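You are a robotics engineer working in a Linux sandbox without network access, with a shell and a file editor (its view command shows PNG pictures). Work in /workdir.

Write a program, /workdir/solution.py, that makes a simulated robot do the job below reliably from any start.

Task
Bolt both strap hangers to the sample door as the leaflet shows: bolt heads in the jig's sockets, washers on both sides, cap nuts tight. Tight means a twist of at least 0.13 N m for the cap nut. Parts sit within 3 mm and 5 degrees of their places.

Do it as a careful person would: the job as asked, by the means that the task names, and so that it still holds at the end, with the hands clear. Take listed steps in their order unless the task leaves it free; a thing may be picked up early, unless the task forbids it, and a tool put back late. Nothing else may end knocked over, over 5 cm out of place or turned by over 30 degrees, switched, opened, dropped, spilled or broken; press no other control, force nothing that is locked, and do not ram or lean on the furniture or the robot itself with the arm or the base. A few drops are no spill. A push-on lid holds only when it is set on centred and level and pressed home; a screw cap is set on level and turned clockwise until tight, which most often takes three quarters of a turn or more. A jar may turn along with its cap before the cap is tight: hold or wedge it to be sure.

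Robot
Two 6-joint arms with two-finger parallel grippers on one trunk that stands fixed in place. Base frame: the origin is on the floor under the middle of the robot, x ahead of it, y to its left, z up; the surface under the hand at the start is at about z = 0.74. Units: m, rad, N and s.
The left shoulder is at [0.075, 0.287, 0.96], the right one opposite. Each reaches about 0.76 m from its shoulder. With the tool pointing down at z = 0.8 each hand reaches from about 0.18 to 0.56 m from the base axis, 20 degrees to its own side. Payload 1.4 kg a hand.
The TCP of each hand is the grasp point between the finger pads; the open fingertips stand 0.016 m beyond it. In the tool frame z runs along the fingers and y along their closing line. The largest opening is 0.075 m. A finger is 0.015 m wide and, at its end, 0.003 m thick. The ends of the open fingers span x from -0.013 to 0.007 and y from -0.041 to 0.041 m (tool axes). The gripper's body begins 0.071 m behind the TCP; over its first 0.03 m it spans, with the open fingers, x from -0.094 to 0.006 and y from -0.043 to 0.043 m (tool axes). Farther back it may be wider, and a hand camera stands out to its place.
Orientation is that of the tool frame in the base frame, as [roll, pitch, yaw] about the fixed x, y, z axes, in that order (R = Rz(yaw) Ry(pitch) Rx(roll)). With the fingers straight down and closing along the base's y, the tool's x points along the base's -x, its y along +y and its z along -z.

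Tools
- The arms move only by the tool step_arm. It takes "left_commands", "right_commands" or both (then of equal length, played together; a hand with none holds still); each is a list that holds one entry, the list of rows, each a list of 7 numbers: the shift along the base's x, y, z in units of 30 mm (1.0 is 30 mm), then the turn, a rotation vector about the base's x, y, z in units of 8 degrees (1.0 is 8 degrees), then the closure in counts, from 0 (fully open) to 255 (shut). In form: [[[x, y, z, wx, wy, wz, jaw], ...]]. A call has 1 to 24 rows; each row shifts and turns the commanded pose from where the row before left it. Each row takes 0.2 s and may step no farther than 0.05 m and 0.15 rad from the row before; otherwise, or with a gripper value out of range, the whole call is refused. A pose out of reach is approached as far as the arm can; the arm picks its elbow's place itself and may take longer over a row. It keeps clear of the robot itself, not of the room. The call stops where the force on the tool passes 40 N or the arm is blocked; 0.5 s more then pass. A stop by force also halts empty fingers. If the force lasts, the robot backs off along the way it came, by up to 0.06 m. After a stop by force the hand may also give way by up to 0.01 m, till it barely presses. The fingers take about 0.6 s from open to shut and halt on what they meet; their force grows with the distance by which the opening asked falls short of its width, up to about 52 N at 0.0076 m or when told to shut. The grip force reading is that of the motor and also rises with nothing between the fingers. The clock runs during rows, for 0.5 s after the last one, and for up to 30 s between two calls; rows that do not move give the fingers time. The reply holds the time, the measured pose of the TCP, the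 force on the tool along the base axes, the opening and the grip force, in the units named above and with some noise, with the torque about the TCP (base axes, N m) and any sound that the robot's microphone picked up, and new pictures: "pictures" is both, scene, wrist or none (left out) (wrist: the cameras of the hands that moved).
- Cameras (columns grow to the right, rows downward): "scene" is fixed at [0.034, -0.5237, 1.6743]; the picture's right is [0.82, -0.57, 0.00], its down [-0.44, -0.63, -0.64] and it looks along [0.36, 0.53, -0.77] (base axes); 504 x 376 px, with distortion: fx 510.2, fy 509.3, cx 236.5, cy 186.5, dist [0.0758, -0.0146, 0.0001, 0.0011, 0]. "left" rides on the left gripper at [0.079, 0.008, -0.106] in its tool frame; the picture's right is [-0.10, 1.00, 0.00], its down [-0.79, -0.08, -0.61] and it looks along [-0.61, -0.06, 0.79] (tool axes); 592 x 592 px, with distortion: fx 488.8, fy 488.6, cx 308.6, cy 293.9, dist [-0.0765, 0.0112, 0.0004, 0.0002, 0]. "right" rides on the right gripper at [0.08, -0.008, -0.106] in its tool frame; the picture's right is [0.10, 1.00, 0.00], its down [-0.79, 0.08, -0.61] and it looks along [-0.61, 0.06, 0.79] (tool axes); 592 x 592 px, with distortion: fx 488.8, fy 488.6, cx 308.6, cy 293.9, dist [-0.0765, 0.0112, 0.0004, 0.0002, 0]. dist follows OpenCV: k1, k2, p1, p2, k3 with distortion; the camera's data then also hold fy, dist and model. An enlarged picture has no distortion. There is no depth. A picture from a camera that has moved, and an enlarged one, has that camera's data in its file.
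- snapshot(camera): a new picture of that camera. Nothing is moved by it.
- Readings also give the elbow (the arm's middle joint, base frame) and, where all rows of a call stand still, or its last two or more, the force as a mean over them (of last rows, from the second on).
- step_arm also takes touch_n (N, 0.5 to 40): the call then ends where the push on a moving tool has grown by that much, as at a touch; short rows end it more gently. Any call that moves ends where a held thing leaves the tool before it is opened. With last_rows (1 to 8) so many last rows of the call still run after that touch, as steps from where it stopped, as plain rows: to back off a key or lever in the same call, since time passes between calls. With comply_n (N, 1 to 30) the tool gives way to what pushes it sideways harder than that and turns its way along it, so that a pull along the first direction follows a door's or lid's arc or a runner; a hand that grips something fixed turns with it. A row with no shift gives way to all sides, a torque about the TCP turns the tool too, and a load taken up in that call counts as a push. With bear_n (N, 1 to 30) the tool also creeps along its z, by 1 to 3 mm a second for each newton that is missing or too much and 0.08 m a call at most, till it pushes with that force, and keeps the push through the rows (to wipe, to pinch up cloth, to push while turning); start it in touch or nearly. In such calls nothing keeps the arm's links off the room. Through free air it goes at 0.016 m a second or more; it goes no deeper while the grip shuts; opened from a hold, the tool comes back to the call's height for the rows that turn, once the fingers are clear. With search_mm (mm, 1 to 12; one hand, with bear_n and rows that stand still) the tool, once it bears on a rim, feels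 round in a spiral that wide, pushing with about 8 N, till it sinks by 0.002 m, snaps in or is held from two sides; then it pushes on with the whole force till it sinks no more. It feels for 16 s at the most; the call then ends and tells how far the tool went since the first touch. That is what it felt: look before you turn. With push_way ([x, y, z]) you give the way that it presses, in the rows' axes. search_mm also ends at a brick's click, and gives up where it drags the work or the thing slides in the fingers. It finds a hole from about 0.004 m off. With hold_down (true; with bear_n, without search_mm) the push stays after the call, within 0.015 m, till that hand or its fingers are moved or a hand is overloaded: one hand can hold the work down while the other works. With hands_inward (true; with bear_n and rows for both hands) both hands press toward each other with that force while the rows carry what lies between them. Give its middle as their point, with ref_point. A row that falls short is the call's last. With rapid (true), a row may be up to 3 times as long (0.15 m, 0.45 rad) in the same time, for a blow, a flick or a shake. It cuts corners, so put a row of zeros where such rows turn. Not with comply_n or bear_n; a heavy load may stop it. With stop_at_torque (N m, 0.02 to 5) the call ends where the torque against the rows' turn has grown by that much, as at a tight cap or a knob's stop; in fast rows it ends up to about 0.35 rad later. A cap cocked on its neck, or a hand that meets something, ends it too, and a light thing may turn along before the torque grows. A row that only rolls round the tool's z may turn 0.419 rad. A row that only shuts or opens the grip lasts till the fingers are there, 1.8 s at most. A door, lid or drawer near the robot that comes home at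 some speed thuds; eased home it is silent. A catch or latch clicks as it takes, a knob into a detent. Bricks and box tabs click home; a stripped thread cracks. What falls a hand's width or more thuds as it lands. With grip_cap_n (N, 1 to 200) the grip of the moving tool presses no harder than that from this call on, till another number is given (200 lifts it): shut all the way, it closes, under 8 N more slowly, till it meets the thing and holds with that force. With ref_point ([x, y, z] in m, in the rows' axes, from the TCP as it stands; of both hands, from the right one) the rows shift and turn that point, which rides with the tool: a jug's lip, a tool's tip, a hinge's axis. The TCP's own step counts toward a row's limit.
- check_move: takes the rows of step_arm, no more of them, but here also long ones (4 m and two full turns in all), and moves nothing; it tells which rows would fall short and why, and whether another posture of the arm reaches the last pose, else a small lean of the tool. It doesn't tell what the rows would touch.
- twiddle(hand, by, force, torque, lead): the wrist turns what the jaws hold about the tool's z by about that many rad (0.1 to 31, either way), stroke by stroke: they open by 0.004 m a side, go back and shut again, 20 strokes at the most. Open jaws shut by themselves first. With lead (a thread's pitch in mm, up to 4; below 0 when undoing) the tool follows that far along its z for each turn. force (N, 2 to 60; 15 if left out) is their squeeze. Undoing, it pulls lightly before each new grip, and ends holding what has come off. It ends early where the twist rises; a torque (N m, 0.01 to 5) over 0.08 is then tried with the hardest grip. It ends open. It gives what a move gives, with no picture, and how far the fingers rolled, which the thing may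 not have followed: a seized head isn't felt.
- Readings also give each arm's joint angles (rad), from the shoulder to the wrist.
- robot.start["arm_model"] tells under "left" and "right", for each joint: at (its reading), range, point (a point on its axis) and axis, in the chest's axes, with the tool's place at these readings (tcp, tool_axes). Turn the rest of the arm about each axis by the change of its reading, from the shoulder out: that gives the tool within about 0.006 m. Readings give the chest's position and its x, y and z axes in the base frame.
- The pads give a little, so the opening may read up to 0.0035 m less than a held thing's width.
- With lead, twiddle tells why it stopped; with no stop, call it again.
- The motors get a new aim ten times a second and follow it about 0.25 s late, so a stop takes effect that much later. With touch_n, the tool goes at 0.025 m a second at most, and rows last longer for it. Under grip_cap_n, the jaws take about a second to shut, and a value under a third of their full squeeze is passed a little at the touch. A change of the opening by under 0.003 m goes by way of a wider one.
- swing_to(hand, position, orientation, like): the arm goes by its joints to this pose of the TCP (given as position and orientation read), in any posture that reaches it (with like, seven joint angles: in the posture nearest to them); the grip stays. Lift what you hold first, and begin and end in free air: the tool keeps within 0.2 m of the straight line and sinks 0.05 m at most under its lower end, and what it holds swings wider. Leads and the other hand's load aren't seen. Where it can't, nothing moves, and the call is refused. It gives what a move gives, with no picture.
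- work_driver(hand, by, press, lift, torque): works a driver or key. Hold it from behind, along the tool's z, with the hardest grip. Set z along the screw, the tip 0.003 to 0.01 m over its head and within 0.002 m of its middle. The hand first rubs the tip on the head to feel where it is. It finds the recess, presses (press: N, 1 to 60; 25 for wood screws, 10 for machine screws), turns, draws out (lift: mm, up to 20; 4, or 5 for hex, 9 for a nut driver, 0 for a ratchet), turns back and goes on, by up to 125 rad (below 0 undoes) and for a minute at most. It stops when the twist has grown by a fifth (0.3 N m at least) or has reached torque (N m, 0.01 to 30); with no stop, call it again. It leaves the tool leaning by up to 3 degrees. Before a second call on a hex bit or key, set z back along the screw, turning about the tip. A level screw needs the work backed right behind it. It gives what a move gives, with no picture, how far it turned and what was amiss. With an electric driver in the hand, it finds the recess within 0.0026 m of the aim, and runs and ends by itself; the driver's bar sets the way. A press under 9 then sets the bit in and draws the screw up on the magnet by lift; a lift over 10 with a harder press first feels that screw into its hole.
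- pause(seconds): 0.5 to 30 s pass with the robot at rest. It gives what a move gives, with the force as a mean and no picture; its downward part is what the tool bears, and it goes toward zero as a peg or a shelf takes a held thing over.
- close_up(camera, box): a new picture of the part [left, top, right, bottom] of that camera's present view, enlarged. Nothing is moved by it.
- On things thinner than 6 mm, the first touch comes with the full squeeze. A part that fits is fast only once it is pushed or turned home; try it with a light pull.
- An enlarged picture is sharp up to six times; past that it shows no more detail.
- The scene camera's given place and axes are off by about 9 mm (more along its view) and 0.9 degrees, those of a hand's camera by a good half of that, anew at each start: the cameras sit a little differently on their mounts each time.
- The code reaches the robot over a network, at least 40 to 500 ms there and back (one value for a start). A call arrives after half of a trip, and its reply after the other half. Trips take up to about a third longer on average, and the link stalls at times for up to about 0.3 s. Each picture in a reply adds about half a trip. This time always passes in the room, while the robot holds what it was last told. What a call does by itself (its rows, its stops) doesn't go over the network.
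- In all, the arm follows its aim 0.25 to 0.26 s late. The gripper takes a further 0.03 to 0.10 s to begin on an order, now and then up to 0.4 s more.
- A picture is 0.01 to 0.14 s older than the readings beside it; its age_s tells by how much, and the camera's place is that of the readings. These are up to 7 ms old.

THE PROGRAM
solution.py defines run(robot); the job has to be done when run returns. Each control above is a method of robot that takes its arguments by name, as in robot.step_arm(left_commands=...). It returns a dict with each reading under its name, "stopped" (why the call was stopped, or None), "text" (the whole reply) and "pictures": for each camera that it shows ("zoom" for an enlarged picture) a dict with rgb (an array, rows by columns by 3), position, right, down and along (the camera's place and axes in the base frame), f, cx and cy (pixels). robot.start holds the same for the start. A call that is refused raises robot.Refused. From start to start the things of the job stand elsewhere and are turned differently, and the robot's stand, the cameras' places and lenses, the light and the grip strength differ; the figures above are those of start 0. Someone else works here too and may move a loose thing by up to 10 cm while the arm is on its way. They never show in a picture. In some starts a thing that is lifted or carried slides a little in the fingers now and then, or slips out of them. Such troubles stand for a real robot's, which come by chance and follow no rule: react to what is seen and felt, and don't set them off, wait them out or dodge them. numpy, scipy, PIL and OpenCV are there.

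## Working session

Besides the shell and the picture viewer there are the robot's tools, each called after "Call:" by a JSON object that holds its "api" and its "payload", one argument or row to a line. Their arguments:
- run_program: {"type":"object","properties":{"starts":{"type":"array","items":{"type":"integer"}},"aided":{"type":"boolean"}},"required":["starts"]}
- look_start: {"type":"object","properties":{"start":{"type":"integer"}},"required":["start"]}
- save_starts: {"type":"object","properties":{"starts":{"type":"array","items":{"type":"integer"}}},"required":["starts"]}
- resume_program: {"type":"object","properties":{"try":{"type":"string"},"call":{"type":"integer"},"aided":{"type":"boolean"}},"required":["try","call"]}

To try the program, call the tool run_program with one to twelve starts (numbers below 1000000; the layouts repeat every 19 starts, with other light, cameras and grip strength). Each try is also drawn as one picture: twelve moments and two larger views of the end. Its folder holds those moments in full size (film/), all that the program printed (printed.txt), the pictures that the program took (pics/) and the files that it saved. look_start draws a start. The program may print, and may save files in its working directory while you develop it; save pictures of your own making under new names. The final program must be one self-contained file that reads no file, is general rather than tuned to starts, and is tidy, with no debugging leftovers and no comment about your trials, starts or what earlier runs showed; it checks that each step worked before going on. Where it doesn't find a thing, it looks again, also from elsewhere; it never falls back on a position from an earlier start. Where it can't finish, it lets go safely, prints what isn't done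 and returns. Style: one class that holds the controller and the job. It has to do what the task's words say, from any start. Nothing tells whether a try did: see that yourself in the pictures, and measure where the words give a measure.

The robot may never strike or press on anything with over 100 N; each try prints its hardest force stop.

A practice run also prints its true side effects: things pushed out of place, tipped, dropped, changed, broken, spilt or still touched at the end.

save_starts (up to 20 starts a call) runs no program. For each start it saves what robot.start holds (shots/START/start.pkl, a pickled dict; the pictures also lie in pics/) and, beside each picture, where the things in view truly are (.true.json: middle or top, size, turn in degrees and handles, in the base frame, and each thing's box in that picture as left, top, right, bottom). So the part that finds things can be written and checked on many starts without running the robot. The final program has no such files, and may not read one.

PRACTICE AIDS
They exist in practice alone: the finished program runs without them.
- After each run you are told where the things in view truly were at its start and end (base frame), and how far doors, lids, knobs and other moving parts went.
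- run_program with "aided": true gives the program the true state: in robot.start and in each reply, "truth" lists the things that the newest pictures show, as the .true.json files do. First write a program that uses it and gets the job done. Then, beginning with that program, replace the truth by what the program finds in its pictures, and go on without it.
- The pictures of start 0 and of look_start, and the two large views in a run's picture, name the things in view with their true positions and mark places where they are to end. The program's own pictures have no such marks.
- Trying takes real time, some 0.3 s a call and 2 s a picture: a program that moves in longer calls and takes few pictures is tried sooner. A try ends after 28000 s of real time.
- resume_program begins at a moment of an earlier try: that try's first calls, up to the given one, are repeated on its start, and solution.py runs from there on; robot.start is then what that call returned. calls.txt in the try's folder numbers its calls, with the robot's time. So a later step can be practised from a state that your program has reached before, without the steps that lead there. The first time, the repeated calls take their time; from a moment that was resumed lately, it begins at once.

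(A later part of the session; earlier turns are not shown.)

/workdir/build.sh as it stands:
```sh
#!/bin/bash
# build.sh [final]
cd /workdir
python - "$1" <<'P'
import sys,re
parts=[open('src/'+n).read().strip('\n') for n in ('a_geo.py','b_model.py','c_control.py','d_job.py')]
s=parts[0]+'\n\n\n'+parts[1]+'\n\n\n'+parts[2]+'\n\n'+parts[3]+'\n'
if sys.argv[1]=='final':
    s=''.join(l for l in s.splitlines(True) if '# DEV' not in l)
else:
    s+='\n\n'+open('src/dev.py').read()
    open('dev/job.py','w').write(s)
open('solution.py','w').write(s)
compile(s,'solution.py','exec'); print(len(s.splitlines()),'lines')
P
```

Call:
{"api": "run_program", "payload": {
  "starts": [71,72,73,74,75,76,77,78,79,80,81,82]
}}

```text
start 71: the program ran to its end; ended at 2607 s after 1182 calls; force stops 0; side effects: none; picture: runs/023_start71/film.png
truly, at the start (base frame, m): sample door middle [0.476, 0.332, 0.77], turned -88.0 degrees; strap hanger middle [0.72, 0.388, 0.756], turned 22.0 degrees; strap hanger middle [0.799, 0.42, 0.756], turned 22.0 degrees; door bolt middle [0.548, -0.158, 0.77], turned -106.0 degrees; black washer middle [0.492, -0.137, 0.762], turned -110.0 degrees; black washer middle [0.44, -0.119, 0.762], turned -110.0 degrees; door bolt middle [0.532, -0.203, 0.77], turned -119.0 degrees; black washer middle [0.476, -0.183, 0.762], turned -110.0 degrees; black washer middle [0.424, -0.164, 0.762], turned -110.0 degrees; door bolt middle [0.516, -0.248, 0.77], turned -96.0 degrees; black washer middle [0.459, -0.228, 0.762], turned -110.0 degrees; black washer middle [0.407, -0.209, 0.762], turned -110.0 degrees; door bolt middle [0.499, -0.293, 0.77], turned -112.0 degrees; black washer middle [0.443, -0.273, 0.762], turned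 -110.0 degrees; black washer middle [0.391, -0.254, 0.762], turned -110.0 degrees; cap nut middle [0.389, -0.1, 0.762], turned -110.0 degrees
truly, at the end (base frame, m): sample door middle [0.518, 0.055, 0.787], turned -90.0 degrees; strap hanger middle [0.607, -0.045, 0.779], turned -90.0 degrees; strap hanger middle [0.607, 0.155, 0.779], turned -90.0 degrees; black washer middle [0.593, 0.155, 0.791], turned -85.0 degrees; black washer middle [0.533, -0.045, 0.791], turned -99.0 degrees; black washer middle [0.533, 0.155, 0.791], turned -75.0 degrees; black washer middle [0.593, -0.045, 0.791], turned -90.0 degrees; cap nut middle [0.593, 0.155, 0.802], turned 22.0 degrees; cap nut middle [0.533, 0.155, 0.802], turned 20.0 degrees; cap nut middle [0.533, -0.045, 0.802], turned 6.0 degrees; cap nut middle [0.593, -0.045, 0.802], turned 6.0 degrees; bolt board middle [0.444, -0.196, 0.752], turned -110.0 degrees; middle plank middle [0.538, -0.379, 0.747], turned -90.0 degrees; knob plank middle [0.542, -0.452, 0.747], turned -91.0 degrees; edge plank middle [0.538, -0.525, 0.747], turned -89.0 degrees; middle plank middle [0.542, -0.598, 0.747], turned -90.0 degrees
A nut is tight after 5.7 turns; the twist read 0.46 N m.
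A nut is tight after 5.7 turns; the twist read 0.52 N m.
Setback: a nut is not where it was.
A nut is tight after 5.7 turns; the twist read 0.47 N m.
A nut is tight after 5.7 turns; the twist read 0.49 N m.
Both hangers are bolted on, and all four nuts are tight.
calls 1182 clock 2606.9 real 4345 cpu 249

start 72: the program ran to its end; ended at 2454 s after 1195 calls; force stops 0; side effects: none; picture: runs/023_start72/film.png
truly, at the start (base frame, m): sample door middle [0.505, 0.39, 0.77], turned -90.0 degrees; strap hanger middle [0.683, 0.39, 0.756], turned 13.0 degrees; strap hanger middle [0.765, 0.409, 0.756], turned 13.0 degrees; door bolt middle [0.568, -0.148, 0.77], turned -95.0 degrees; black washer middle [0.509, -0.139, 0.762], turned -99.0 degrees; black washer middle [0.455, -0.131, 0.762], turned -99.0 degrees; door bolt middle [0.561, -0.196, 0.77], turned -108.0 degrees; black washer middle [0.502, -0.187, 0.762], turned -99.0 degrees; black washer middle [0.447, -0.178, 0.762], turned -99.0 degrees; door bolt middle [0.554, -0.243, 0.77], turned -85.0 degrees; black washer middle [0.494, -0.234, 0.762], turned -99.0 degrees; black washer middle [0.44, -0.226, 0.762], turned -99.0 degrees; door bolt middle [0.547, -0.291, 0.77], turned -101.0 degrees; black washer middle [0.487, -0.281, 0.762], turned -99.0 degrees; black washer middle [0.433, -0.273, 0.762], turned -99.0 degrees; cap nut middle [0.4, -0.122, 0.762], turned -99.0 degrees
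truly, at the end (base frame, m): sample door middle [0.518, 0.055, 0.787], turned -90.0 degrees; strap hanger middle [0.607, -0.046, 0.779], turned -90.0 degrees; strap hanger middle [0.607, 0.155, 0.779], turned -90.0 degrees; black washer middle [0.593, 0.155, 0.791], turned -39.0 degrees; black washer middle [0.533, -0.045, 0.791], turned -86.0 degrees; black washer middle [0.533, 0.155, 0.791], turned -46.0 degrees; black washer middle [0.593, -0.045, 0.791], turned -80.0 degrees; cap nut middle [0.593, 0.155, 0.802], turned 22.0 degrees; cap nut middle [0.533, 0.155, 0.802], turned 20.0 degrees; cap nut middle [0.533, -0.045, 0.802], turned 4.0 degrees; cap nut middle [0.593, -0.045, 0.802], turned 65.0 degrees; bolt board middle [0.473, -0.207, 0.752], turned -99.0 degrees; middle plank middle [0.538, -0.379, 0.747], turned -90.0 degrees; knob plank middle [0.542, -0.452, 0.747], turned -91.0 degrees; edge plank middle [0.538, -0.525, 0.747], turned -89.0 degrees; middle plank middle [0.542, -0.598, 0.747], turned -90.0 degrees
A nut is tight after 5.7 turns; the twist read 0.45 N m.
A nut is tight after 5.7 turns; the twist read 0.48 N m.
A nut is tight after 5.7 turns; the twist read 0.53 N m.
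A nut is tight after 5.7 turns; the twist read 0.46 N m.
Both hangers are bolted on, and all four nuts are tight.
calls 1195 clock 2453.6 real 4260 cpu 230

start 73: the program ran to its end; ended at 2746 s after 1162 calls; force stops 0; side effects: none; picture: runs/023_start73/film.png
truly, at the start (base frame, m): sample door middle [0.459, 0.363, 0.77], turned -104.0 degrees; strap hanger middle [0.666, 0.387, 0.756], turned 0.0 degrees; strap hanger middle [0.751, 0.387, 0.756], turned 0.0 degrees; door bolt middle [0.516, -0.118, 0.77], turned -84.0 degrees; black washer middle [0.456, -0.12, 0.762], turned -88.0 degrees; black washer middle [0.401, -0.122, 0.762], turned -88.0 degrees; door bolt middle [0.517, -0.166, 0.77], turned -97.0 degrees; black washer middle [0.457, -0.168, 0.762], turned -88.0 degrees; black washer middle [0.402, -0.17, 0.762], turned -88.0 degrees; door bolt middle [0.519, -0.214, 0.77], turned -74.0 degrees; black washer middle [0.459, -0.216, 0.762], turned -88.0 degrees; black washer middle [0.404, -0.218, 0.762], turned -88.0 degrees; door bolt middle [0.521, -0.262, 0.77], turned -90.0 degrees; black washer middle [0.461, -0.264, 0.762], turned -88.0 degrees; black washer middle [0.406, -0.266, 0.762], turned -88.0 degrees; cap nut middle [0.346, -0.124, 0.762], turned -88.0 degrees
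truly, at the end (base frame, m): sample door middle [0.517, 0.055, 0.787], turned -90.0 degrees; strap hanger middle [0.606, -0.045, 0.779], turned -90.0 degrees; strap hanger middle [0.606, 0.154, 0.779], turned -90.0 degrees; black washer middle [0.533, 0.155, 0.791], turned -57.0 degrees; black washer middle [0.593, 0.155, 0.791], turned -50.0 degrees; black washer middle [0.593, -0.046, 0.791], turned -76.0 degrees; black washer middle [0.533, -0.045, 0.791], turned -78.0 degrees; cap nut middle [0.593, 0.155, 0.802], turned 5.0 degrees; cap nut middle [0.533, 0.155, 0.802], turned 15.0 degrees; cap nut middle [0.533, -0.045, 0.802], turned 9.0 degrees; cap nut middle [0.593, -0.045, 0.802], turned 63.0 degrees; bolt board middle [0.433, -0.193, 0.752], turned -88.0 degrees; middle plank middle [0.538, -0.379, 0.747], turned -90.0 degrees; knob plank middle [0.542, -0.452, 0.747], turned -91.0 degrees; edge plank middle [0.538, -0.525, 0.747], turned -89.0 degrees; middle plank middle [0.542, -0.598, 0.747], turned -90.0 degrees
Setback: a hanger is not where it was.
A nut is tight after 5.7 turns; the twist read 0.47 N m.
A nut is tight after 5.7 turns; the twist read 0.45 N m.
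A nut is tight after 5.8 turns; the twist read 0.60 N m.
A nut is tight after 5.7 turns; the twist read 0.60 N m.
Both hangers are bolted on, and all four nuts are tight.
calls 1162 clock 2746.2 real 4526 cpu 231

start 74: the program ran to its end; ended at 2420 s after 1246 calls; force stops 0; side effects: none; picture: runs/023_start74/film.png
truly, at the start (base frame, m): sample door middle [0.399, 0.353, 0.77], turned -110.0 degrees; strap hanger middle [0.698, 0.393, 0.756], turned 15.0 degrees; strap hanger middle [0.78, 0.415, 0.756], turned 15.0 degrees; door bolt middle [0.617, -0.161, 0.77], turned -103.0 degrees; black washer middle [0.559, -0.144, 0.762], turned -107.0 degrees; black washer middle [0.507, -0.128, 0.762], turned -107.0 degrees; door bolt middle [0.603, -0.207, 0.77], turned -116.0 degrees; black washer middle [0.546, -0.19, 0.762], turned -107.0 degrees; black washer middle [0.493, -0.174, 0.762], turned -107.0 degrees; door bolt middle [0.59, -0.253, 0.77], turned -93.0 degrees; black washer middle [0.532, -0.236, 0.762], turned -107.0 degrees; black washer middle [0.479, -0.22, 0.762], turned -107.0 degrees; door bolt middle [0.576, -0.299, 0.77], turned -109.0 degrees; black washer middle [0.518, -0.282, 0.762], turned -107.0 degrees; black washer middle [0.466, -0.266, 0.762], turned -107.0 degrees; cap nut middle [0.454, -0.113, 0.762], turned -107.0 degrees
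truly, at the end (base frame, m): sample door middle [0.518, 0.055, 0.787], turned -90.0 degrees; strap hanger middle [0.607, -0.045, 0.779], turned -89.0 degrees; strap hanger middle [0.606, 0.155, 0.779], turned -90.0 degrees; black washer middle [0.593, 0.155, 0.791], turned -40.0 degrees; black washer middle [0.533, -0.045, 0.791], turned -88.0 degrees; black washer middle [0.533, 0.155, 0.791], turned -41.0 degrees; black washer middle [0.593, -0.045, 0.791], turned -90.0 degrees; cap nut middle [0.593, 0.155, 0.802], turned 23.0 degrees; cap nut middle [0.533, 0.155, 0.802], turned 15.0 degrees; cap nut middle [0.533, -0.045, 0.802], turned 4.0 degrees; cap nut middle [0.593, -0.045, 0.802], turned -5.0 degrees; middle plank middle [0.538, -0.379, 0.747], turned -90.0 degrees; knob plank middle [0.542, -0.452, 0.747], turned -91.0 degrees; bolt board middle [0.515, -0.206, 0.752], turned -107.0 degrees; edge plank middle [0.538, -0.525, 0.747], turned -89.0 degrees; middle plank middle [0.542, -0.598, 0.747], turned -90.0 degrees
Setback: the left arm was stopped: stopped in row 8 (left hand): the held thing left the tool; the commanded pose is now the measured one.
A nut is tight after 5.8 turns; the twist read 0.56 N m.
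A nut is tight after 5.7 turns; the twist read 0.53 N m.
A nut is tight after 5.7 turns; the twist read 0.47 N m.
A nut is tight after 5.7 turns; the twist read 0.50 N m.
Both hangers are bolted on, and all four nuts are tight.
calls 1246 clock 2420.2 real 4262 cpu 230

start 75: the program ran to its end; ended at 2399 s after 1156 calls; force stops 0; side effects: none; picture: runs/023_start75/film.png
truly, at the start (base frame, m): sample door middle [0.448, 0.357, 0.77], turned -97.0 degrees; strap hanger middle [0.673, 0.383, 0.756], turned 2.0 degrees; strap hanger middle [0.758, 0.387, 0.756], turned 2.0 degrees; door bolt middle [0.554, -0.168, 0.77], turned -98.0 degrees; black washer middle [0.496, -0.155, 0.762], turned -102.0 degrees; black washer middle [0.442, -0.144, 0.762], turned -102.0 degrees; door bolt middle [0.544, -0.215, 0.77], turned -111.0 degrees; black washer middle [0.486, -0.202, 0.762], turned -102.0 degrees; black washer middle [0.432, -0.191, 0.762], turned -102.0 degrees; door bolt middle [0.534, -0.262, 0.77], turned -88.0 degrees; black washer middle [0.475, -0.249, 0.762], turned -102.0 degrees; black washer middle [0.422, -0.237, 0.762], turned -102.0 degrees; door bolt middle [0.524, -0.309, 0.77], turned -104.0 degrees; black washer middle [0.465, -0.296, 0.762], turned -102.0 degrees; black washer middle [0.411, -0.284, 0.762], turned -102.0 degrees; cap nut middle [0.388, -0.132, 0.762], turned -102.0 degrees
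truly, at the end (base frame, m): sample door middle [0.518, 0.056, 0.787], turned -90.0 degrees; strap hanger middle [0.607, -0.046, 0.779], turned -90.0 degrees; strap hanger middle [0.606, 0.154, 0.779], turned -90.0 degrees; black washer middle [0.593, 0.155, 0.791], turned -41.0 degrees; black washer middle [0.533, -0.045, 0.791], turned -86.0 degrees; black washer middle [0.533, 0.155, 0.791], turned -41.0 degrees; black washer middle [0.593, -0.045, 0.791], turned -81.0 degrees; cap nut middle [0.593, 0.155, 0.802], turned 22.0 degrees; cap nut middle [0.533, 0.155, 0.802], turned 18.0 degrees; cap nut middle [0.533, -0.045, 0.802], turned 1.0 degrees; cap nut middle [0.593, -0.045, 0.802], turned 65.0 degrees; bolt board middle [0.456, -0.22, 0.752], turned -102.0 degrees; middle plank middle [0.538, -0.379, 0.747], turned -90.0 degrees; knob plank middle [0.542, -0.452, 0.747], turned -91.0 degrees; edge plank middle [0.538, -0.525, 0.747], turned -89.0 degrees; middle plank middle [0.542, -0.598, 0.747], turned -90.0 degrees
A nut is tight after 5.7 turns; the twist read 0.47 N m.
A nut is tight after 5.7 turns; the twist read 0.61 N m.
A nut is tight after 5.7 turns; the twist read 0.58 N m.
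A nut is tight after 5.7 turns; the twist read 0.47 N m.
Both hangers are bolted on, and all four nuts are tight.
calls 1156 clock 2398.5 real 4000 cpu 212

start 76: the program ran to its end; ended at 2672 s after 1212 calls; force stops 0; side effects: none; picture: runs/023_start76/film.png
truly, at the start (base frame, m): sample door middle [0.398, 0.349, 0.77], turned -89.0 degrees; strap hanger middle [0.697, 0.378, 0.756], turned 1.0 degrees; strap hanger middle [0.782, 0.379, 0.756], turned 1.0 degrees; door bolt middle [0.578, -0.137, 0.77], turned -77.0 degrees; black washer middle [0.519, -0.146, 0.762], turned -81.0 degrees; black washer middle [0.465, -0.155, 0.762], turned -81.0 degrees; door bolt middle [0.586, -0.184, 0.77], turned -90.0 degrees; black washer middle [0.527, -0.194, 0.762], turned -81.0 degrees; black washer middle [0.472, -0.203, 0.762], turned -81.0 degrees; door bolt middle [0.594, -0.232, 0.77], turned -67.0 degrees; black washer middle [0.534, -0.241, 0.762], turned -81.0 degrees; black washer middle [0.48, -0.25, 0.762], turned -81.0 degrees; door bolt middle [0.601, -0.279, 0.77], turned -83.0 degrees; black washer middle [0.542, -0.289, 0.762], turned -81.0 degrees; black washer middle [0.487, -0.297, 0.762], turned -81.0 degrees; cap nut middle [0.411, -0.164, 0.762], turned -81.0 degrees
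truly, at the end (base frame, m): sample door middle [0.518, 0.055, 0.787], turned -90.0 degrees; strap hanger middle [0.607, -0.045, 0.779], turned -90.0 degrees; strap hanger middle [0.607, 0.155, 0.779], turned -90.0 degrees; black washer middle [0.533, 0.156, 0.791], turned -45.0 degrees; black washer middle [0.593, 0.155, 0.791], turned -37.0 degrees; black washer middle [0.593, -0.045, 0.791], turned -64.0 degrees; black washer middle [0.533, -0.045, 0.791], turned -63.0 degrees; cap nut middle [0.593, 0.155, 0.802], turned 24.0 degrees; cap nut middle [0.533, 0.155, 0.802], turned 81.0 degrees; cap nut middle [0.533, -0.045, 0.802], turned 65.0 degrees; cap nut middle [0.593, -0.045, 0.802], turned 64.0 degrees; middle plank middle [0.538, -0.379, 0.747], turned -90.0 degrees; bolt board middle [0.505, -0.222, 0.752], turned -81.0 degrees; knob plank middle [0.542, -0.452, 0.747], turned -91.0 degrees; edge plank middle [0.538, -0.525, 0.747], turned -89.0 degrees; middle plank middle [0.542, -0.598, 0.747], turned -90.0 degrees
Setback: a door is not where it was.
A nut is tight after 5.7 turns; the twist read 0.50 N m.
A nut is tight after 5.7 turns; the twist read 0.48 N m.
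A nut is tight after 5.7 turns; the twist read 0.44 N m.
A nut is tight after 5.7 turns; the twist read 0.47 N m.
Both hangers are bolted on, and all four nuts are tight.
calls 1212 clock 2671.4 real 4554 cpu 233

start 77: the program ran to its end; ended at 2456 s after 1194 calls; force stops 0; side effects: none; picture: runs/023_start77/film.png
truly, at the start (base frame, m): sample door middle [0.406, 0.348, 0.77], turned -103.0 degrees; strap hanger middle [0.68, 0.39, 0.756], turned -4.0 degrees; strap hanger middle [0.764, 0.384, 0.756], turned -4.0 degrees; door bolt middle [0.565, -0.111, 0.77], turned -76.0 degrees; black washer middle [0.506, -0.122, 0.762], turned -80.0 degrees; black washer middle [0.452, -0.131, 0.762], turned -80.0 degrees; door bolt middle [0.573, -0.159, 0.77], turned -89.0 degrees; black washer middle [0.514, -0.169, 0.762], turned -80.0 degrees; black washer middle [0.46, -0.178, 0.762], turned -80.0 degrees; door bolt middle [0.582, -0.206, 0.77], turned -66.0 degrees; black washer middle [0.522, -0.216, 0.762], turned -80.0 degrees; black washer middle [0.468, -0.226, 0.762], turned -80.0 degrees; door bolt middle [0.59, -0.253, 0.77], turned -82.0 degrees; black washer middle [0.531, -0.264, 0.762], turned -80.0 degrees; black washer middle [0.476, -0.273, 0.762], turned -80.0 degrees; cap nut middle [0.398, -0.141, 0.762], turned -80.0 degrees
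truly, at the end (base frame, m): sample door middle [0.518, 0.055, 0.787], turned -90.0 degrees; strap hanger middle [0.607, -0.046, 0.779], turned -90.0 degrees; strap hanger middle [0.607, 0.155, 0.779], turned -91.0 degrees; black washer middle [0.533, 0.155, 0.791], turned -44.0 degrees; black washer middle [0.593, 0.155, 0.791], turned -43.0 degrees; black washer middle [0.593, -0.045, 0.791], turned -67.0 degrees; black washer middle [0.533, -0.045, 0.791], turned -64.0 degrees; cap nut middle [0.593, 0.155, 0.802], turned 24.0 degrees; cap nut middle [0.533, 0.155, 0.802], turned 14.0 degrees; cap nut middle [0.533, -0.045, 0.802], turned 65.0 degrees; cap nut middle [0.593, -0.045, 0.802], turned 64.0 degrees; middle plank middle [0.538, -0.379, 0.747], turned -90.0 degrees; bolt board middle [0.494, -0.197, 0.752], turned -80.0 degrees; knob plank middle [0.542, -0.452, 0.747], turned -91.0 degrees; edge plank middle [0.538, -0.525, 0.747], turned -89.0 degrees; middle plank middle [0.542, -0.598, 0.747], turned -90.0 degrees
A nut is tight after 5.7 turns; the twist read 0.50 N m.
A nut is tight after 5.7 turns; the twist read 0.53 N m.
A nut is tight after 5.7 turns; the twist read 0.50 N m.
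A nut is tight after 5.7 turns; the twist read 0.65 N m.
Both hangers are bolted on, and all four nuts are tight.
calls 1194 clock 2456.4 real 3985 cpu 228

start 78: the program ran to its end; ended at 2893 s after 1133 calls; force stops 0; side effects: none; picture: runs/023_start78/film.png
truly, at the start (base frame, m): sample door middle [0.446, 0.341, 0.77], turned -97.0 degrees; strap hanger middle [0.711, 0.419, 0.756], turned 3.0 degrees; strap hanger middle [0.795, 0.424, 0.756], turned 3.0 degrees; door bolt middle [0.495, -0.124, 0.77], turned -77.0 degrees; black washer middle [0.436, -0.133, 0.762], turned -81.0 degrees; black washer middle [0.382, -0.142, 0.762], turned -81.0 degrees; door bolt middle [0.503, -0.171, 0.77], turned -90.0 degrees; black washer middle [0.444, -0.181, 0.762], turned -81.0 degrees; black washer middle [0.39, -0.19, 0.762], turned -81.0 degrees; door bolt middle [0.511, -0.218, 0.77], turned -67.0 degrees; black washer middle [0.452, -0.228, 0.762], turned -81.0 degrees; black washer middle [0.397, -0.237, 0.762], turned -81.0 degrees; door bolt middle [0.519, -0.266, 0.77], turned -83.0 degrees; black washer middle [0.46, -0.276, 0.762], turned -81.0 degrees; black washer middle [0.405, -0.285, 0.762], turned -81.0 degrees; cap nut middle [0.328, -0.151, 0.762], turned -81.0 degrees
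truly, at the end (base frame, m): sample door middle [0.517, 0.055, 0.787], turned -90.0 degrees; strap hanger middle [0.607, -0.045, 0.779], turned -90.0 degrees; strap hanger middle [0.606, 0.154, 0.779], turned -90.0 degrees; black washer middle [0.533, 0.155, 0.791], turned -43.0 degrees; black washer middle [0.593, 0.155, 0.791], turned -41.0 degrees; black washer middle [0.593, -0.046, 0.791], turned -68.0 degrees; black washer middle [0.533, -0.045, 0.791], turned -65.0 degrees; cap nut middle [0.593, 0.155, 0.802], turned 23.0 degrees; cap nut middle [0.533, 0.155, 0.802], turned 14.0 degrees; cap nut middle [0.533, -0.045, 0.802], turned 68.0 degrees; cap nut middle [0.593, -0.045, 0.802], turned 63.0 degrees; bolt board middle [0.423, -0.209, 0.752], turned -81.0 degrees; middle plank middle [0.538, -0.379, 0.747], turned -90.0 degrees; knob plank middle [0.542, -0.452, 0.747], turned -91.0 degrees; edge plank middle [0.538, -0.525, 0.747], turned -89.0 degrees; middle plank middle [0.542, -0.598, 0.747], turned -90.0 degrees
A nut is tight after 5.7 turns; the twist read 0.47 N m.
A nut is tight after 5.7 turns; the twist read 0.45 N m.
A nut is tight after 5.7 turns; the twist read 0.48 N m.
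A nut is tight after 5.7 turns; the twist read 0.60 N m.
Both hangers are bolted on, and all four nuts are tight.
calls 1133 clock 2892.5 real 4437 cpu 211

start 79: the program ran to its end; ended at 2489 s after 1278 calls; force stops 0; side effects: none; picture: runs/023_start79/film.png
truly, at the start (base frame, m): sample door middle [0.503, 0.385, 0.77], turned -85.0 degrees; strap hanger middle [0.675, 0.391, 0.756], turned 7.0 degrees; door bolt middle [0.604, -0.142, 0.77], turned -84.0 degrees; black washer middle [0.544, -0.144, 0.762], turned -88.0 degrees; black washer middle [0.489, -0.145, 0.762], turned -88.0 degrees; door bolt middle [0.605, -0.19, 0.77], turned -97.0 degrees; black washer middle [0.545, -0.192, 0.762], turned -88.0 degrees; black washer middle [0.49, -0.193, 0.762], turned -88.0 degrees; door bolt middle [0.607, -0.238, 0.77], turned -74.0 degrees; black washer middle [0.547, -0.24, 0.762], turned -88.0 degrees; black washer middle [0.492, -0.241, 0.762], turned -88.0 degrees; door bolt middle [0.608, -0.286, 0.77], turned -90.0 degrees; black washer middle [0.548, -0.288, 0.762], turned -88.0 degrees; black washer middle [0.493, -0.289, 0.762], turned -88.0 degrees; cap nut middle [0.434, -0.147, 0.762], turned -88.0 degrees; cap nut middle [0.436, -0.195, 0.762], turned -71.0 degrees
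truly, at the end (base frame, m): sample door middle [0.518, 0.054, 0.787], turned -90.0 degrees; strap hanger middle [0.608, -0.045, 0.779], turned -90.0 degrees; strap hanger middle [0.606, 0.155, 0.779], turned -90.0 degrees; black washer middle [0.593, 0.155, 0.791], turned -32.0 degrees; black washer middle [0.533, 0.154, 0.791], turned -46.0 degrees; black washer middle [0.593, -0.045, 0.791], turned -72.0 degrees; black washer middle [0.533, -0.045, 0.791], turned -77.0 degrees; cap nut middle [0.593, 0.155, 0.802], turned 24.0 degrees; cap nut middle [0.533, 0.155, 0.802], turned 52.0 degrees; cap nut middle [0.533, -0.045, 0.802], turned 6.0 degrees; cap nut middle [0.593, -0.045, 0.802], turned 63.0 degrees; middle plank middle [0.538, -0.379, 0.747], turned -90.0 degrees; knob plank middle [0.542, -0.452, 0.747], turned -91.0 degrees; bolt board middle [0.521, -0.217, 0.752], turned -88.0 degrees; edge plank middle [0.538, -0.525, 0.747], turned -89.0 degrees; middle plank middle [0.542, -0.598, 0.747], turned -90.0 degrees
Setback: a hanger is not where it was.
A nut is tight after 5.7 turns; the twist read 0.51 N m.
A nut is tight after 5.7 turns; the twist read 0.55 N m.
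A nut is tight after 5.7 turns; the twist read 0.47 N m.
A nut is tight after 5.8 turns; the twist read 0.62 N m.
Both hangers are bolted on, and all four nuts are tight.
calls 1278 clock 2489.2 real 4085 cpu 234

start 80: the program ran to its end; ended at 2618 s after 1212 calls; force stops 0; side effects: none; picture: runs/023_start80/film.png
truly, at the start (base frame, m): sample door middle [0.529, 0.354, 0.77], turned -92.0 degrees; strap hanger middle [0.702, 0.385, 0.756], turned 12.0 degrees; strap hanger middle [0.785, 0.403, 0.756], turned 12.0 degrees; door bolt middle [0.577, -0.16, 0.77], turned -87.0 degrees; black washer middle [0.517, -0.159, 0.762], turned -91.0 degrees; black washer middle [0.462, -0.158, 0.762], turned -91.0 degrees; door bolt middle [0.576, -0.208, 0.77], turned -100.0 degrees; black washer middle [0.516, -0.207, 0.762], turned -91.0 degrees; black washer middle [0.461, -0.206, 0.762], turned -91.0 degrees; door bolt middle [0.576, -0.256, 0.77], turned -77.0 degrees; black washer middle [0.516, -0.255, 0.762], turned -91.0 degrees; black washer middle [0.461, -0.254, 0.762], turned -91.0 degrees; door bolt middle [0.575, -0.304, 0.77], turned -93.0 degrees; black washer middle [0.515, -0.303, 0.762], turned -91.0 degrees; black washer middle [0.46, -0.302, 0.762], turned -91.0 degrees; cap nut middle [0.407, -0.157, 0.762], turned -91.0 degrees
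truly, at the end (base frame, m): sample door middle [0.518, 0.055, 0.787], turned -90.0 degrees; strap hanger middle [0.607, -0.045, 0.779], turned -90.0 degrees; strap hanger middle [0.607, 0.155, 0.779], turned -90.0 degrees; black washer middle [0.593, 0.155, 0.791], turned -39.0 degrees; black washer middle [0.533, 0.155, 0.791], turned -45.0 degrees; black washer middle [0.593, -0.046, 0.791], turned -74.0 degrees; black washer middle [0.533, -0.045, 0.791], turned -70.0 degrees; cap nut middle [0.593, 0.155, 0.802], turned 19.0 degrees; cap nut middle [0.533, 0.155, 0.802], turned 80.0 degrees; cap nut middle [0.533, -0.045, 0.802], turned 6.0 degrees; cap nut middle [0.593, -0.045, 0.802], turned 67.0 degrees; bolt board middle [0.491, -0.231, 0.752], turned -91.0 degrees; middle plank middle [0.538, -0.379, 0.747], turned -90.0 degrees; knob plank middle [0.542, -0.452, 0.747], turned -91.0 degrees; edge plank middle [0.538, -0.525, 0.747], turned -89.0 degrees; middle plank middle [0.542, -0.598, 0.747], turned -90.0 degrees
A nut is tight after 5.7 turns; the twist read 0.47 N m.
A nut is tight after 5.7 turns; the twist read 0.54 N m.
A nut is tight after 5.7 turns; the twist read 0.48 N m.
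A nut is tight after 5.7 turns; the twist read 0.48 N m.
Both hangers are bolted on, and all four nuts are tight.
calls 1212 clock 2618.2 real 4062 cpu 221

start 81: the program ran to its end; ended at 2448 s after 1167 calls; force stops 0; side effects: none; picture: runs/023_start81/film.png
truly, at the start (base frame, m): sample door middle [0.517, 0.341, 0.77], turned -96.0 degrees; strap hanger middle [0.709, 0.389, 0.756], turned -3.0 degrees; strap hanger middle [0.794, 0.386, 0.756], turned -3.0 degrees; door bolt middle [0.546, -0.126, 0.77], turned -81.0 degrees; black washer middle [0.486, -0.131, 0.762], turned -85.0 degrees; black washer middle [0.431, -0.136, 0.762], turned -85.0 degrees; door bolt middle [0.55, -0.174, 0.77], turned -94.0 degrees; black washer middle [0.49, -0.179, 0.762], turned -85.0 degrees; black washer middle [0.435, -0.184, 0.762], turned -85.0 degrees; door bolt middle [0.554, -0.222, 0.77], turned -71.0 degrees; black washer middle [0.494, -0.227, 0.762], turned -85.0 degrees; black washer middle [0.44, -0.232, 0.762], turned -85.0 degrees; door bolt middle [0.558, -0.27, 0.77], turned -87.0 degrees; black washer middle [0.499, -0.275, 0.762], turned -85.0 degrees; black washer middle [0.444, -0.28, 0.762], turned -85.0 degrees; cap nut middle [0.376, -0.141, 0.762], turned -85.0 degrees
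truly, at the end (base frame, m): sample door middle [0.518, 0.055, 0.787], turned -90.0 degrees; strap hanger middle [0.607, -0.046, 0.779], turned -90.0 degrees; strap hanger middle [0.607, 0.155, 0.779], turned -90.0 degrees; black washer middle [0.533, 0.155, 0.791], turned -41.0 degrees; black washer middle [0.593, 0.155, 0.791], turned -49.0 degrees; black washer middle [0.593, -0.045, 0.791], turned -71.0 degrees; black washer middle [0.533, -0.045, 0.791], turned -70.0 degrees; cap nut middle [0.593, 0.155, 0.802], turned 24.0 degrees; cap nut middle [0.533, 0.155, 0.802], turned 16.0 degrees; cap nut middle [0.533, -0.045, 0.802], turned 63.0 degrees; cap nut middle [0.593, -0.045, 0.802], turned 63.0 degrees; bolt board middle [0.467, -0.205, 0.752], turned -85.0 degrees; middle plank middle [0.538, -0.379, 0.747], turned -90.0 degrees; knob plank middle [0.542, -0.452, 0.747], turned -91.0 degrees; edge plank middle [0.538, -0.525, 0.747], turned -89.0 degrees; middle plank middle [0.542, -0.598, 0.747], turned -90.0 degrees
A nut is tight after 5.7 turns; the twist read 0.50 N m.
A nut is tight after 5.7 turns; the twist read 0.55 N m.
A nut is tight after 5.7 turns; the twist read 0.49 N m.
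A nut is tight after 5.7 turns; the twist read 0.53 N m.
Both hangers are bolted on, and all four nuts are tight.
calls 1167 clock 2447.8 real 3942 cpu 222

start 82: the program ran to its end; ended at 2272 s after 1114 calls; force stops 0; side effects: none; picture: runs/023_start82/film.png
truly, at the start (base frame, m): sample door middle [0.438, 0.361, 0.77], turned -100.0 degrees; strap hanger middle [0.707, 0.423, 0.756], turned 1.0 degrees; strap hanger middle [0.792, 0.424, 0.756], turned 1.0 degrees; door bolt middle [0.497, -0.131, 0.77], turned -83.0 degrees; black washer middle [0.437, -0.134, 0.762], turned -87.0 degrees; black washer middle [0.382, -0.137, 0.762], turned -87.0 degrees; door bolt middle [0.499, -0.179, 0.77], turned -96.0 degrees; black washer middle [0.439, -0.182, 0.762], turned -87.0 degrees; black washer middle [0.384, -0.185, 0.762], turned -87.0 degrees; door bolt middle [0.502, -0.227, 0.77], turned -73.0 degrees; black washer middle [0.442, -0.23, 0.762], turned -87.0 degrees; black washer middle [0.387, -0.233, 0.762], turned -87.0 degrees; door bolt middle [0.504, -0.275, 0.77], turned -89.0 degrees; black washer middle [0.444, -0.278, 0.762], turned -87.0 degrees; black washer middle [0.389, -0.281, 0.762], turned -87.0 degrees; cap nut middle [0.327, -0.14, 0.762], turned -87.0 degrees
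truly, at the end (base frame, m): sample door middle [0.517, 0.055, 0.787], turned -90.0 degrees; strap hanger middle [0.606, -0.046, 0.779], turned -90.0 degrees; strap hanger middle [0.607, 0.154, 0.779], turned -90.0 degrees; black washer middle [0.533, 0.155, 0.791], turned -55.0 degrees; black washer middle [0.593, 0.155, 0.791], turned -42.0 degrees; black washer middle [0.593, -0.045, 0.791], turned -75.0 degrees; black washer middle [0.533, -0.045, 0.791], turned -81.0 degrees; cap nut middle [0.593, 0.155, 0.802], turned 26.0 degrees; cap nut middle [0.533, 0.155, 0.802], turned 18.0 degrees; cap nut middle [0.533, -0.045, 0.802], turned 8.0 degrees; cap nut middle [0.593, -0.045, 0.802], turned 66.0 degrees; bolt board middle [0.415, -0.207, 0.752], turned -87.0 degrees; middle plank middle [0.538, -0.379, 0.747], turned -90.0 degrees; knob plank middle [0.542, -0.452, 0.747], turned -91.0 degrees; edge plank middle [0.538, -0.525, 0.747], turned -89.0 degrees; middle plank middle [0.542, -0.598, 0.747], turned -90.0 degrees
A nut is tight after 5.7 turns; the twist read 0.49 N m.
A nut is tight after 5.7 turns; the twist read 0.47 N m.
A nut is tight after 5.7 turns; the twist read 0.45 N m.
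A nut is tight after 5.7 turns; the twist read 0.54 N m.
Both hangers are bolted on, and all four nuts are tight.
calls 1114 clock 2272.0 real 3719 cpu 216
```

```bash
cd /workdir && cp -r src src_023 && df -h . | tail -1 && for s in $(seq 71 82); do echo "== $s: sunk $(grep -c ' sunk' runs/023_start$s/log.txt) pulled $(grep -c ' pulled' runs/023_start$s/log.txt) picks $(grep -c ' PICK' runs/023_start$s/log.txt) heard: $(grep -o 'heard: [a-z ,]*' runs/023_start$s/log.txt | sort | uniq -c | tr '\n' ' ')"; grep -E "SETBACK|FETCH|RETRIEVE" runs/023_start$s/log.txt | cut -c1-130; done
```

```text
/dev/vda        252G   43G   39G  53% /
== 71: sunk 19 pulled 4 picks 23 heard: 
318 521s FETCH [742.34 350.46 761.9 ] 22 22 -5.0 1.4732873446291501
415 700s FETCH [820.85 382.98 761.82] 22 22 3.0 0.8350842260400156
879 1788s SETBACK a nut is not where it was
== 72: sunk 19 pulled 4 picks 25 heard: 
311 482s FETCH [701.42 343.93 761.95] 13 13 -5.0 1.6384788392408638
405 643s FETCH [784.6  362.99 761.77] 13 13 -5.0 1.001524092009011
== 73: sunk 21 pulled 4 picks 23 heard: 
301 542s FETCH [669.38 342.9  761.94] -1 10 -5.0 1.707696865108267
327 606s SETBACK a hanger is not where it was
397 753s FETCH [754.16 340.82 761.84] -1 8 -5.0 1.1358249927626018
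== 74: sunk 19 pulled 4 picks 26 heard: 
325 460s FETCH [696.77 350.55 761.95] 15 15 -5.0 1.6633253908505674
417 608s FETCH [778.87 372.15 761.89] 14 14 -5.0 1.0591140237007188
633 941s SETBACK the left arm was stopped: stopped in row 8 (left hand): the held thing left the tool; the commanded pose is now t
== 75: sunk 20 pulled 4 picks 24 heard: 
292 449s FETCH [675.95 339.8  761.91] 2 9 -5.0 1.7315188771259444
382 599s FETCH [760.96 343.57 761.91] 2 9 -5.0 1.1759886703844282
== 76: sunk 20 pulled 4 picks 27 heard: 
270 480s SETBACK a door is not where it was
333 569s FETCH [706.6  335.22 761.93] 1 8 -5.0 1.5088021161320047
414 732s FETCH [791.61 336.37 761.87] 1 8 -1.0 0.8421132183764095
== 77: sunk 20 pulled 4 picks 24 heard: 
320 479s FETCH [670.14 352.38 761.99] -4 10 -5.0 1.679686211540372
409 638s FETCH [755.32 346.7  761.91] -4 9 -5.0 1.1080427746087136
== 78: sunk 19 pulled 4 picks 22 heard: 
289 590s FETCH [713.21 366.62 761.95] 3 11 -5.0 1.4660555929875605
381 794s FETCH [797.46 370.53 761.89] 3 10 3.0 0.8023993235602935
== 79: sunk 20 pulled 4 picks 26 heard: 
332 489s FETCH [677.18 348.54 761.93] 7 10 -5.0 1.7131428444959016
423 642s FETCH [761.78 358.45 761.79] 7 10 -5.0 1.1450471232733637
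432 662s SETBACK a hanger is not where it was
439 676s FETCH [755.5  305.85 769.33] -11 5 -5.0 1.1499662451422659
== 80: sunk 19 pulled 4 picks 26 heard: 
319 533s FETCH [700.89 340.23 761.93] 12 12 -5.0 1.6026916630972352
409 699s FETCH [784.25 356.73 761.76] 11 11 -5.0 0.9519550241923453
== 81: sunk 20 pulled 4 picks 23 heard: 
299 465s FETCH [702.36 352.61 761.93] -2 10 -5.0 1.564189654571207
396 633s FETCH [786.74 349.39 761.83] -2 9 -5.0 0.8973730052236338
== 82: sunk 19 pulled 4 picks 23 heard: 
283 422s FETCH [705.08 379.63 761.95] 1 12 -5.0 1.4788496233307333
369 565s FETCH [790.48 381.41 761.88] 1 11 3.0 0.8028557817284966
```

View /workdir/runs/023_start74/film.png

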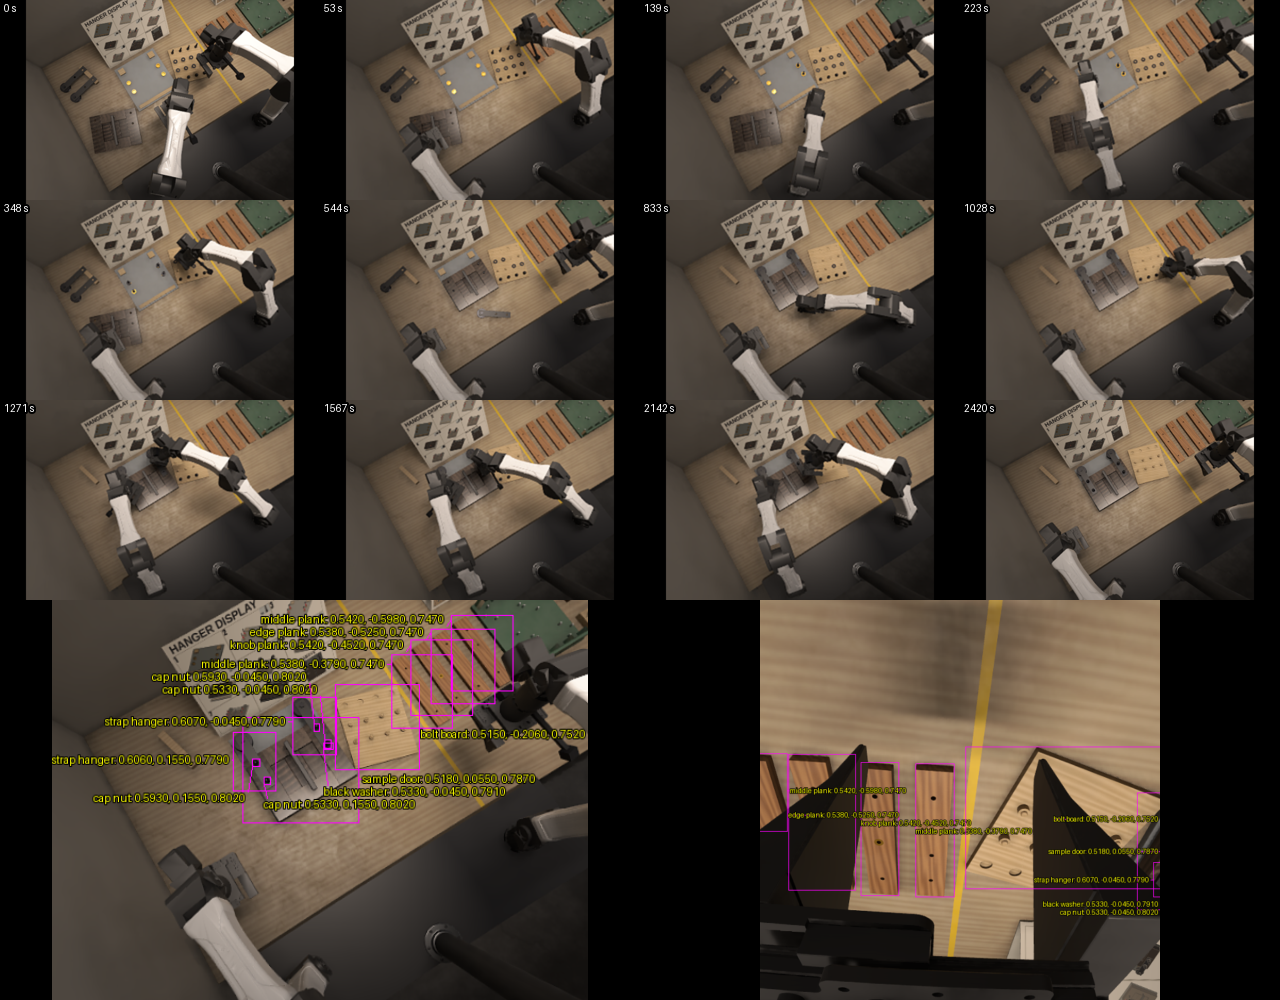

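```bash
cd /workdir && ./build.sh final && cat > tmp/lint.py <<'E'
import ast,re,collections,builtins
s=open('solution.py').read(); t=ast.parse(s)
words=collections.Counter(re.findall(r'[A-Za-z_]\w*',s))
names=set()
for n in ast.walk(t):
    if isinstance(n,(ast.FunctionDef,ast.ClassDef)): names.add(n.name)
    elif isinstance(n,ast.Name) and isinstance(n.ctx,ast.Store): names.add(n.id)
    elif isinstance(n,ast.alias): names.add(n.asname or n.name)
    elif isinstance(n,ast.arg): names.add(n.arg)
    elif isinstance(n,ast.ExceptHandler) and n.name: names.add(n.name)
print('once:',[n for n in names if words[n]<2])
print('undefined:',{n.id for n in ast.walk(t) if isinstance(n,ast.Name) and n.id not in names and not hasattr(builtins,n.id)})
for f in ast.walk(t):
    if isinstance(f,ast.FunctionDef):
        loads={n.id for n in ast.walk(f) if isinstance(n,ast.Name) and isinstance(n.ctx,ast.Load)}
        st={n.id for n in ast.walk(f) if isinstance(n,ast.Name) and isinstance(n.ctx,ast.Store)}|{a.arg for a in f.args.args}|({f.args.kwarg.arg} if f.args.kwarg else set())
        u=st-loads-{'_'}
        if u: print(f.name,'unused',u)
cls=[n for n in t.body if isinstance(n,ast.ClassDef)]
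meths={m.name for m in cls[0].body if isinstance(m,ast.FunctionDef)}
stored={n.attr for n in ast.walk(t) if isinstance(n,ast.Attribute) and isinstance(n.ctx,ast.Store) and isinstance(n.value,ast.Name) and n.value.id=='self'}
print('classes',[c.name for c in cls],'self attrs undefined:',{n.attr for n in ast.walk(t) if isinstance(n,ast.Attribute) and isinstance(n.value,ast.Name) and n.value.id=='self'}-meths-stored)
for i,l in enumerate(s.splitlines(),1):
    if len(l)>120: print(i,len(l),l)
print([l for l in s.splitlines() if re.search(r'open\(|DEV|truth|pickle|trial|start \d|run \d',l)])
E
python tmp/lint.py; grep -n "#" solution.py | grep -v -- "-----" | cut -c1-170; grep -n "options" solution.py | cut -c1-150
```

```text
1899 lines
once: ['__init__']
undefined: set()
true_chain unused {'self'}
grips unused {'self'}
classes ['HangerJob'] self attrs undefined: set()
521 122          for kind, tilts in (("bolt", (18, 55, 68, 81, 105, 116, 130)), ("washer", (18, 36, 54)), ("nut", (25, 60, 120)))}
681 121 GRIP_POINTS = {"bolt": (0, 0, 27), "washer": (0, 0, -2.5), "nut": (0, 0, 3), "door": (0, 0, 42), "hanger": (61, 0, -3.5)}
1462 122         seen = self.best_guess(picture, [part], slides[:1], 25, 0.68) or self.best_guess(picture, [part], slides, 60, 0.4)
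1542 122                 if self.elbow_for(arm, part, part.pose, lean) and (count or not stray or self.lies_free(arm, part, lean)):
[]
485:# The heights of the faces on which something may come to lie.
487:# The heavy things' weights and centres.
492:# A hanger stands level on its wheel, or tips over onto its end.
512:# The ways in which things rest, each with the turns, in degrees, at which it is searched for.
519:# A small part may also lean on something.
552:# The corner of the pads that is lowest when the hand leans out.
554:# The units of a row of step_arm, and the grain to which the robot rounds a row.
556:# The tool with its fingertips at the origin, pointing along -y and closing along z.
568:# How far a joint's aim has to lead it before it moves: alone, and for each N m that it carries.
572:# A pulse of one row moves a joint by PULSE_GAIN times what it has beyond its lead and PULSE_START.
578:# The errors of an arm's readings that are estimated, with their first values and spreads.
668:# Low over the bench, a hand's camera has to stay ahead of the trunk; it trails the fingertips by so much or more.
670:# Free places on the bench, in the jig's frame, where a part can wait.
673:# Where to look for a thing, from where it is thought to be.
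675:# The thread's pitch, and how far a nut runs down it freely.
677:# The twist, in N m, to which nuts are tightened: the reading holds up to 0.17 of the joints' friction.
679:# For each kind of thing: its width in the jaws, and the height of the pads' lowest corner on it.
682:# By how much the jaws are wider than a thing when they come down around it: as a rule, and where room is short.
684:# Heights in the jig.
693:# The leaflet's steps: what is fitted, and its places in the jig.
1641:                # One camera tells distance poorly; the height at which the part caught tells it better.
150:def box(xs, ys, zs, *args, **options):
151:    return solid([(x, y, z) for x in xs for y in ys for z in zs], *args, **options)
154:def lathe(profile, *args, at=(0, 0), sides=28, **options):
159:                  for r, z in profile for a in angles], *args, **options)
162:def hexagon(profile, *args, at=(0, 0), faces=(), **options):
167:                 *args, **options)
1043:    def play(self, arm, aims, openings=None, steps=None, **options):
1052:            reply = self.robot.step_arm(**{arm.name + "_commands": [rows]}, rapid=True, **options)
1065:        if stop and "stop_at_torque" not in options:
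1086:    def follow(self, arm, poses, opening=None, **options):
1098:        return self.play(arm, aims + [aims[-1], aims[-1], rest], steps=steps, **options)
1100:    def move(self, arm, *goals, pace=1.0, **options):
1107:        return self.follow(arm, poses[1:], **options)
1157:    def set_jaws(self, arm, opening, rows=3, **options):
1161:        self.play(arm, [*aims[1:], aims[-1]], [*openings[1:], opening], **options)
1429:        point, obstacles, options = self.pinch_point(part), self.obstacles(part), []
1443:                    options.append((score - 3 * repeats - slant - aside / 2, arm, heading, lean))
1444:        if not options:
1446:        _, arm, heading, lean = ranked(options)[0]
1740:    def twist(self, arm, nut, grip, angle, rate, opening, **options):
1743:        reply = self.follow(arm, [nut.pose @ flat(yaw=angle * share) @ grip for share in shares], opening, **options)
```

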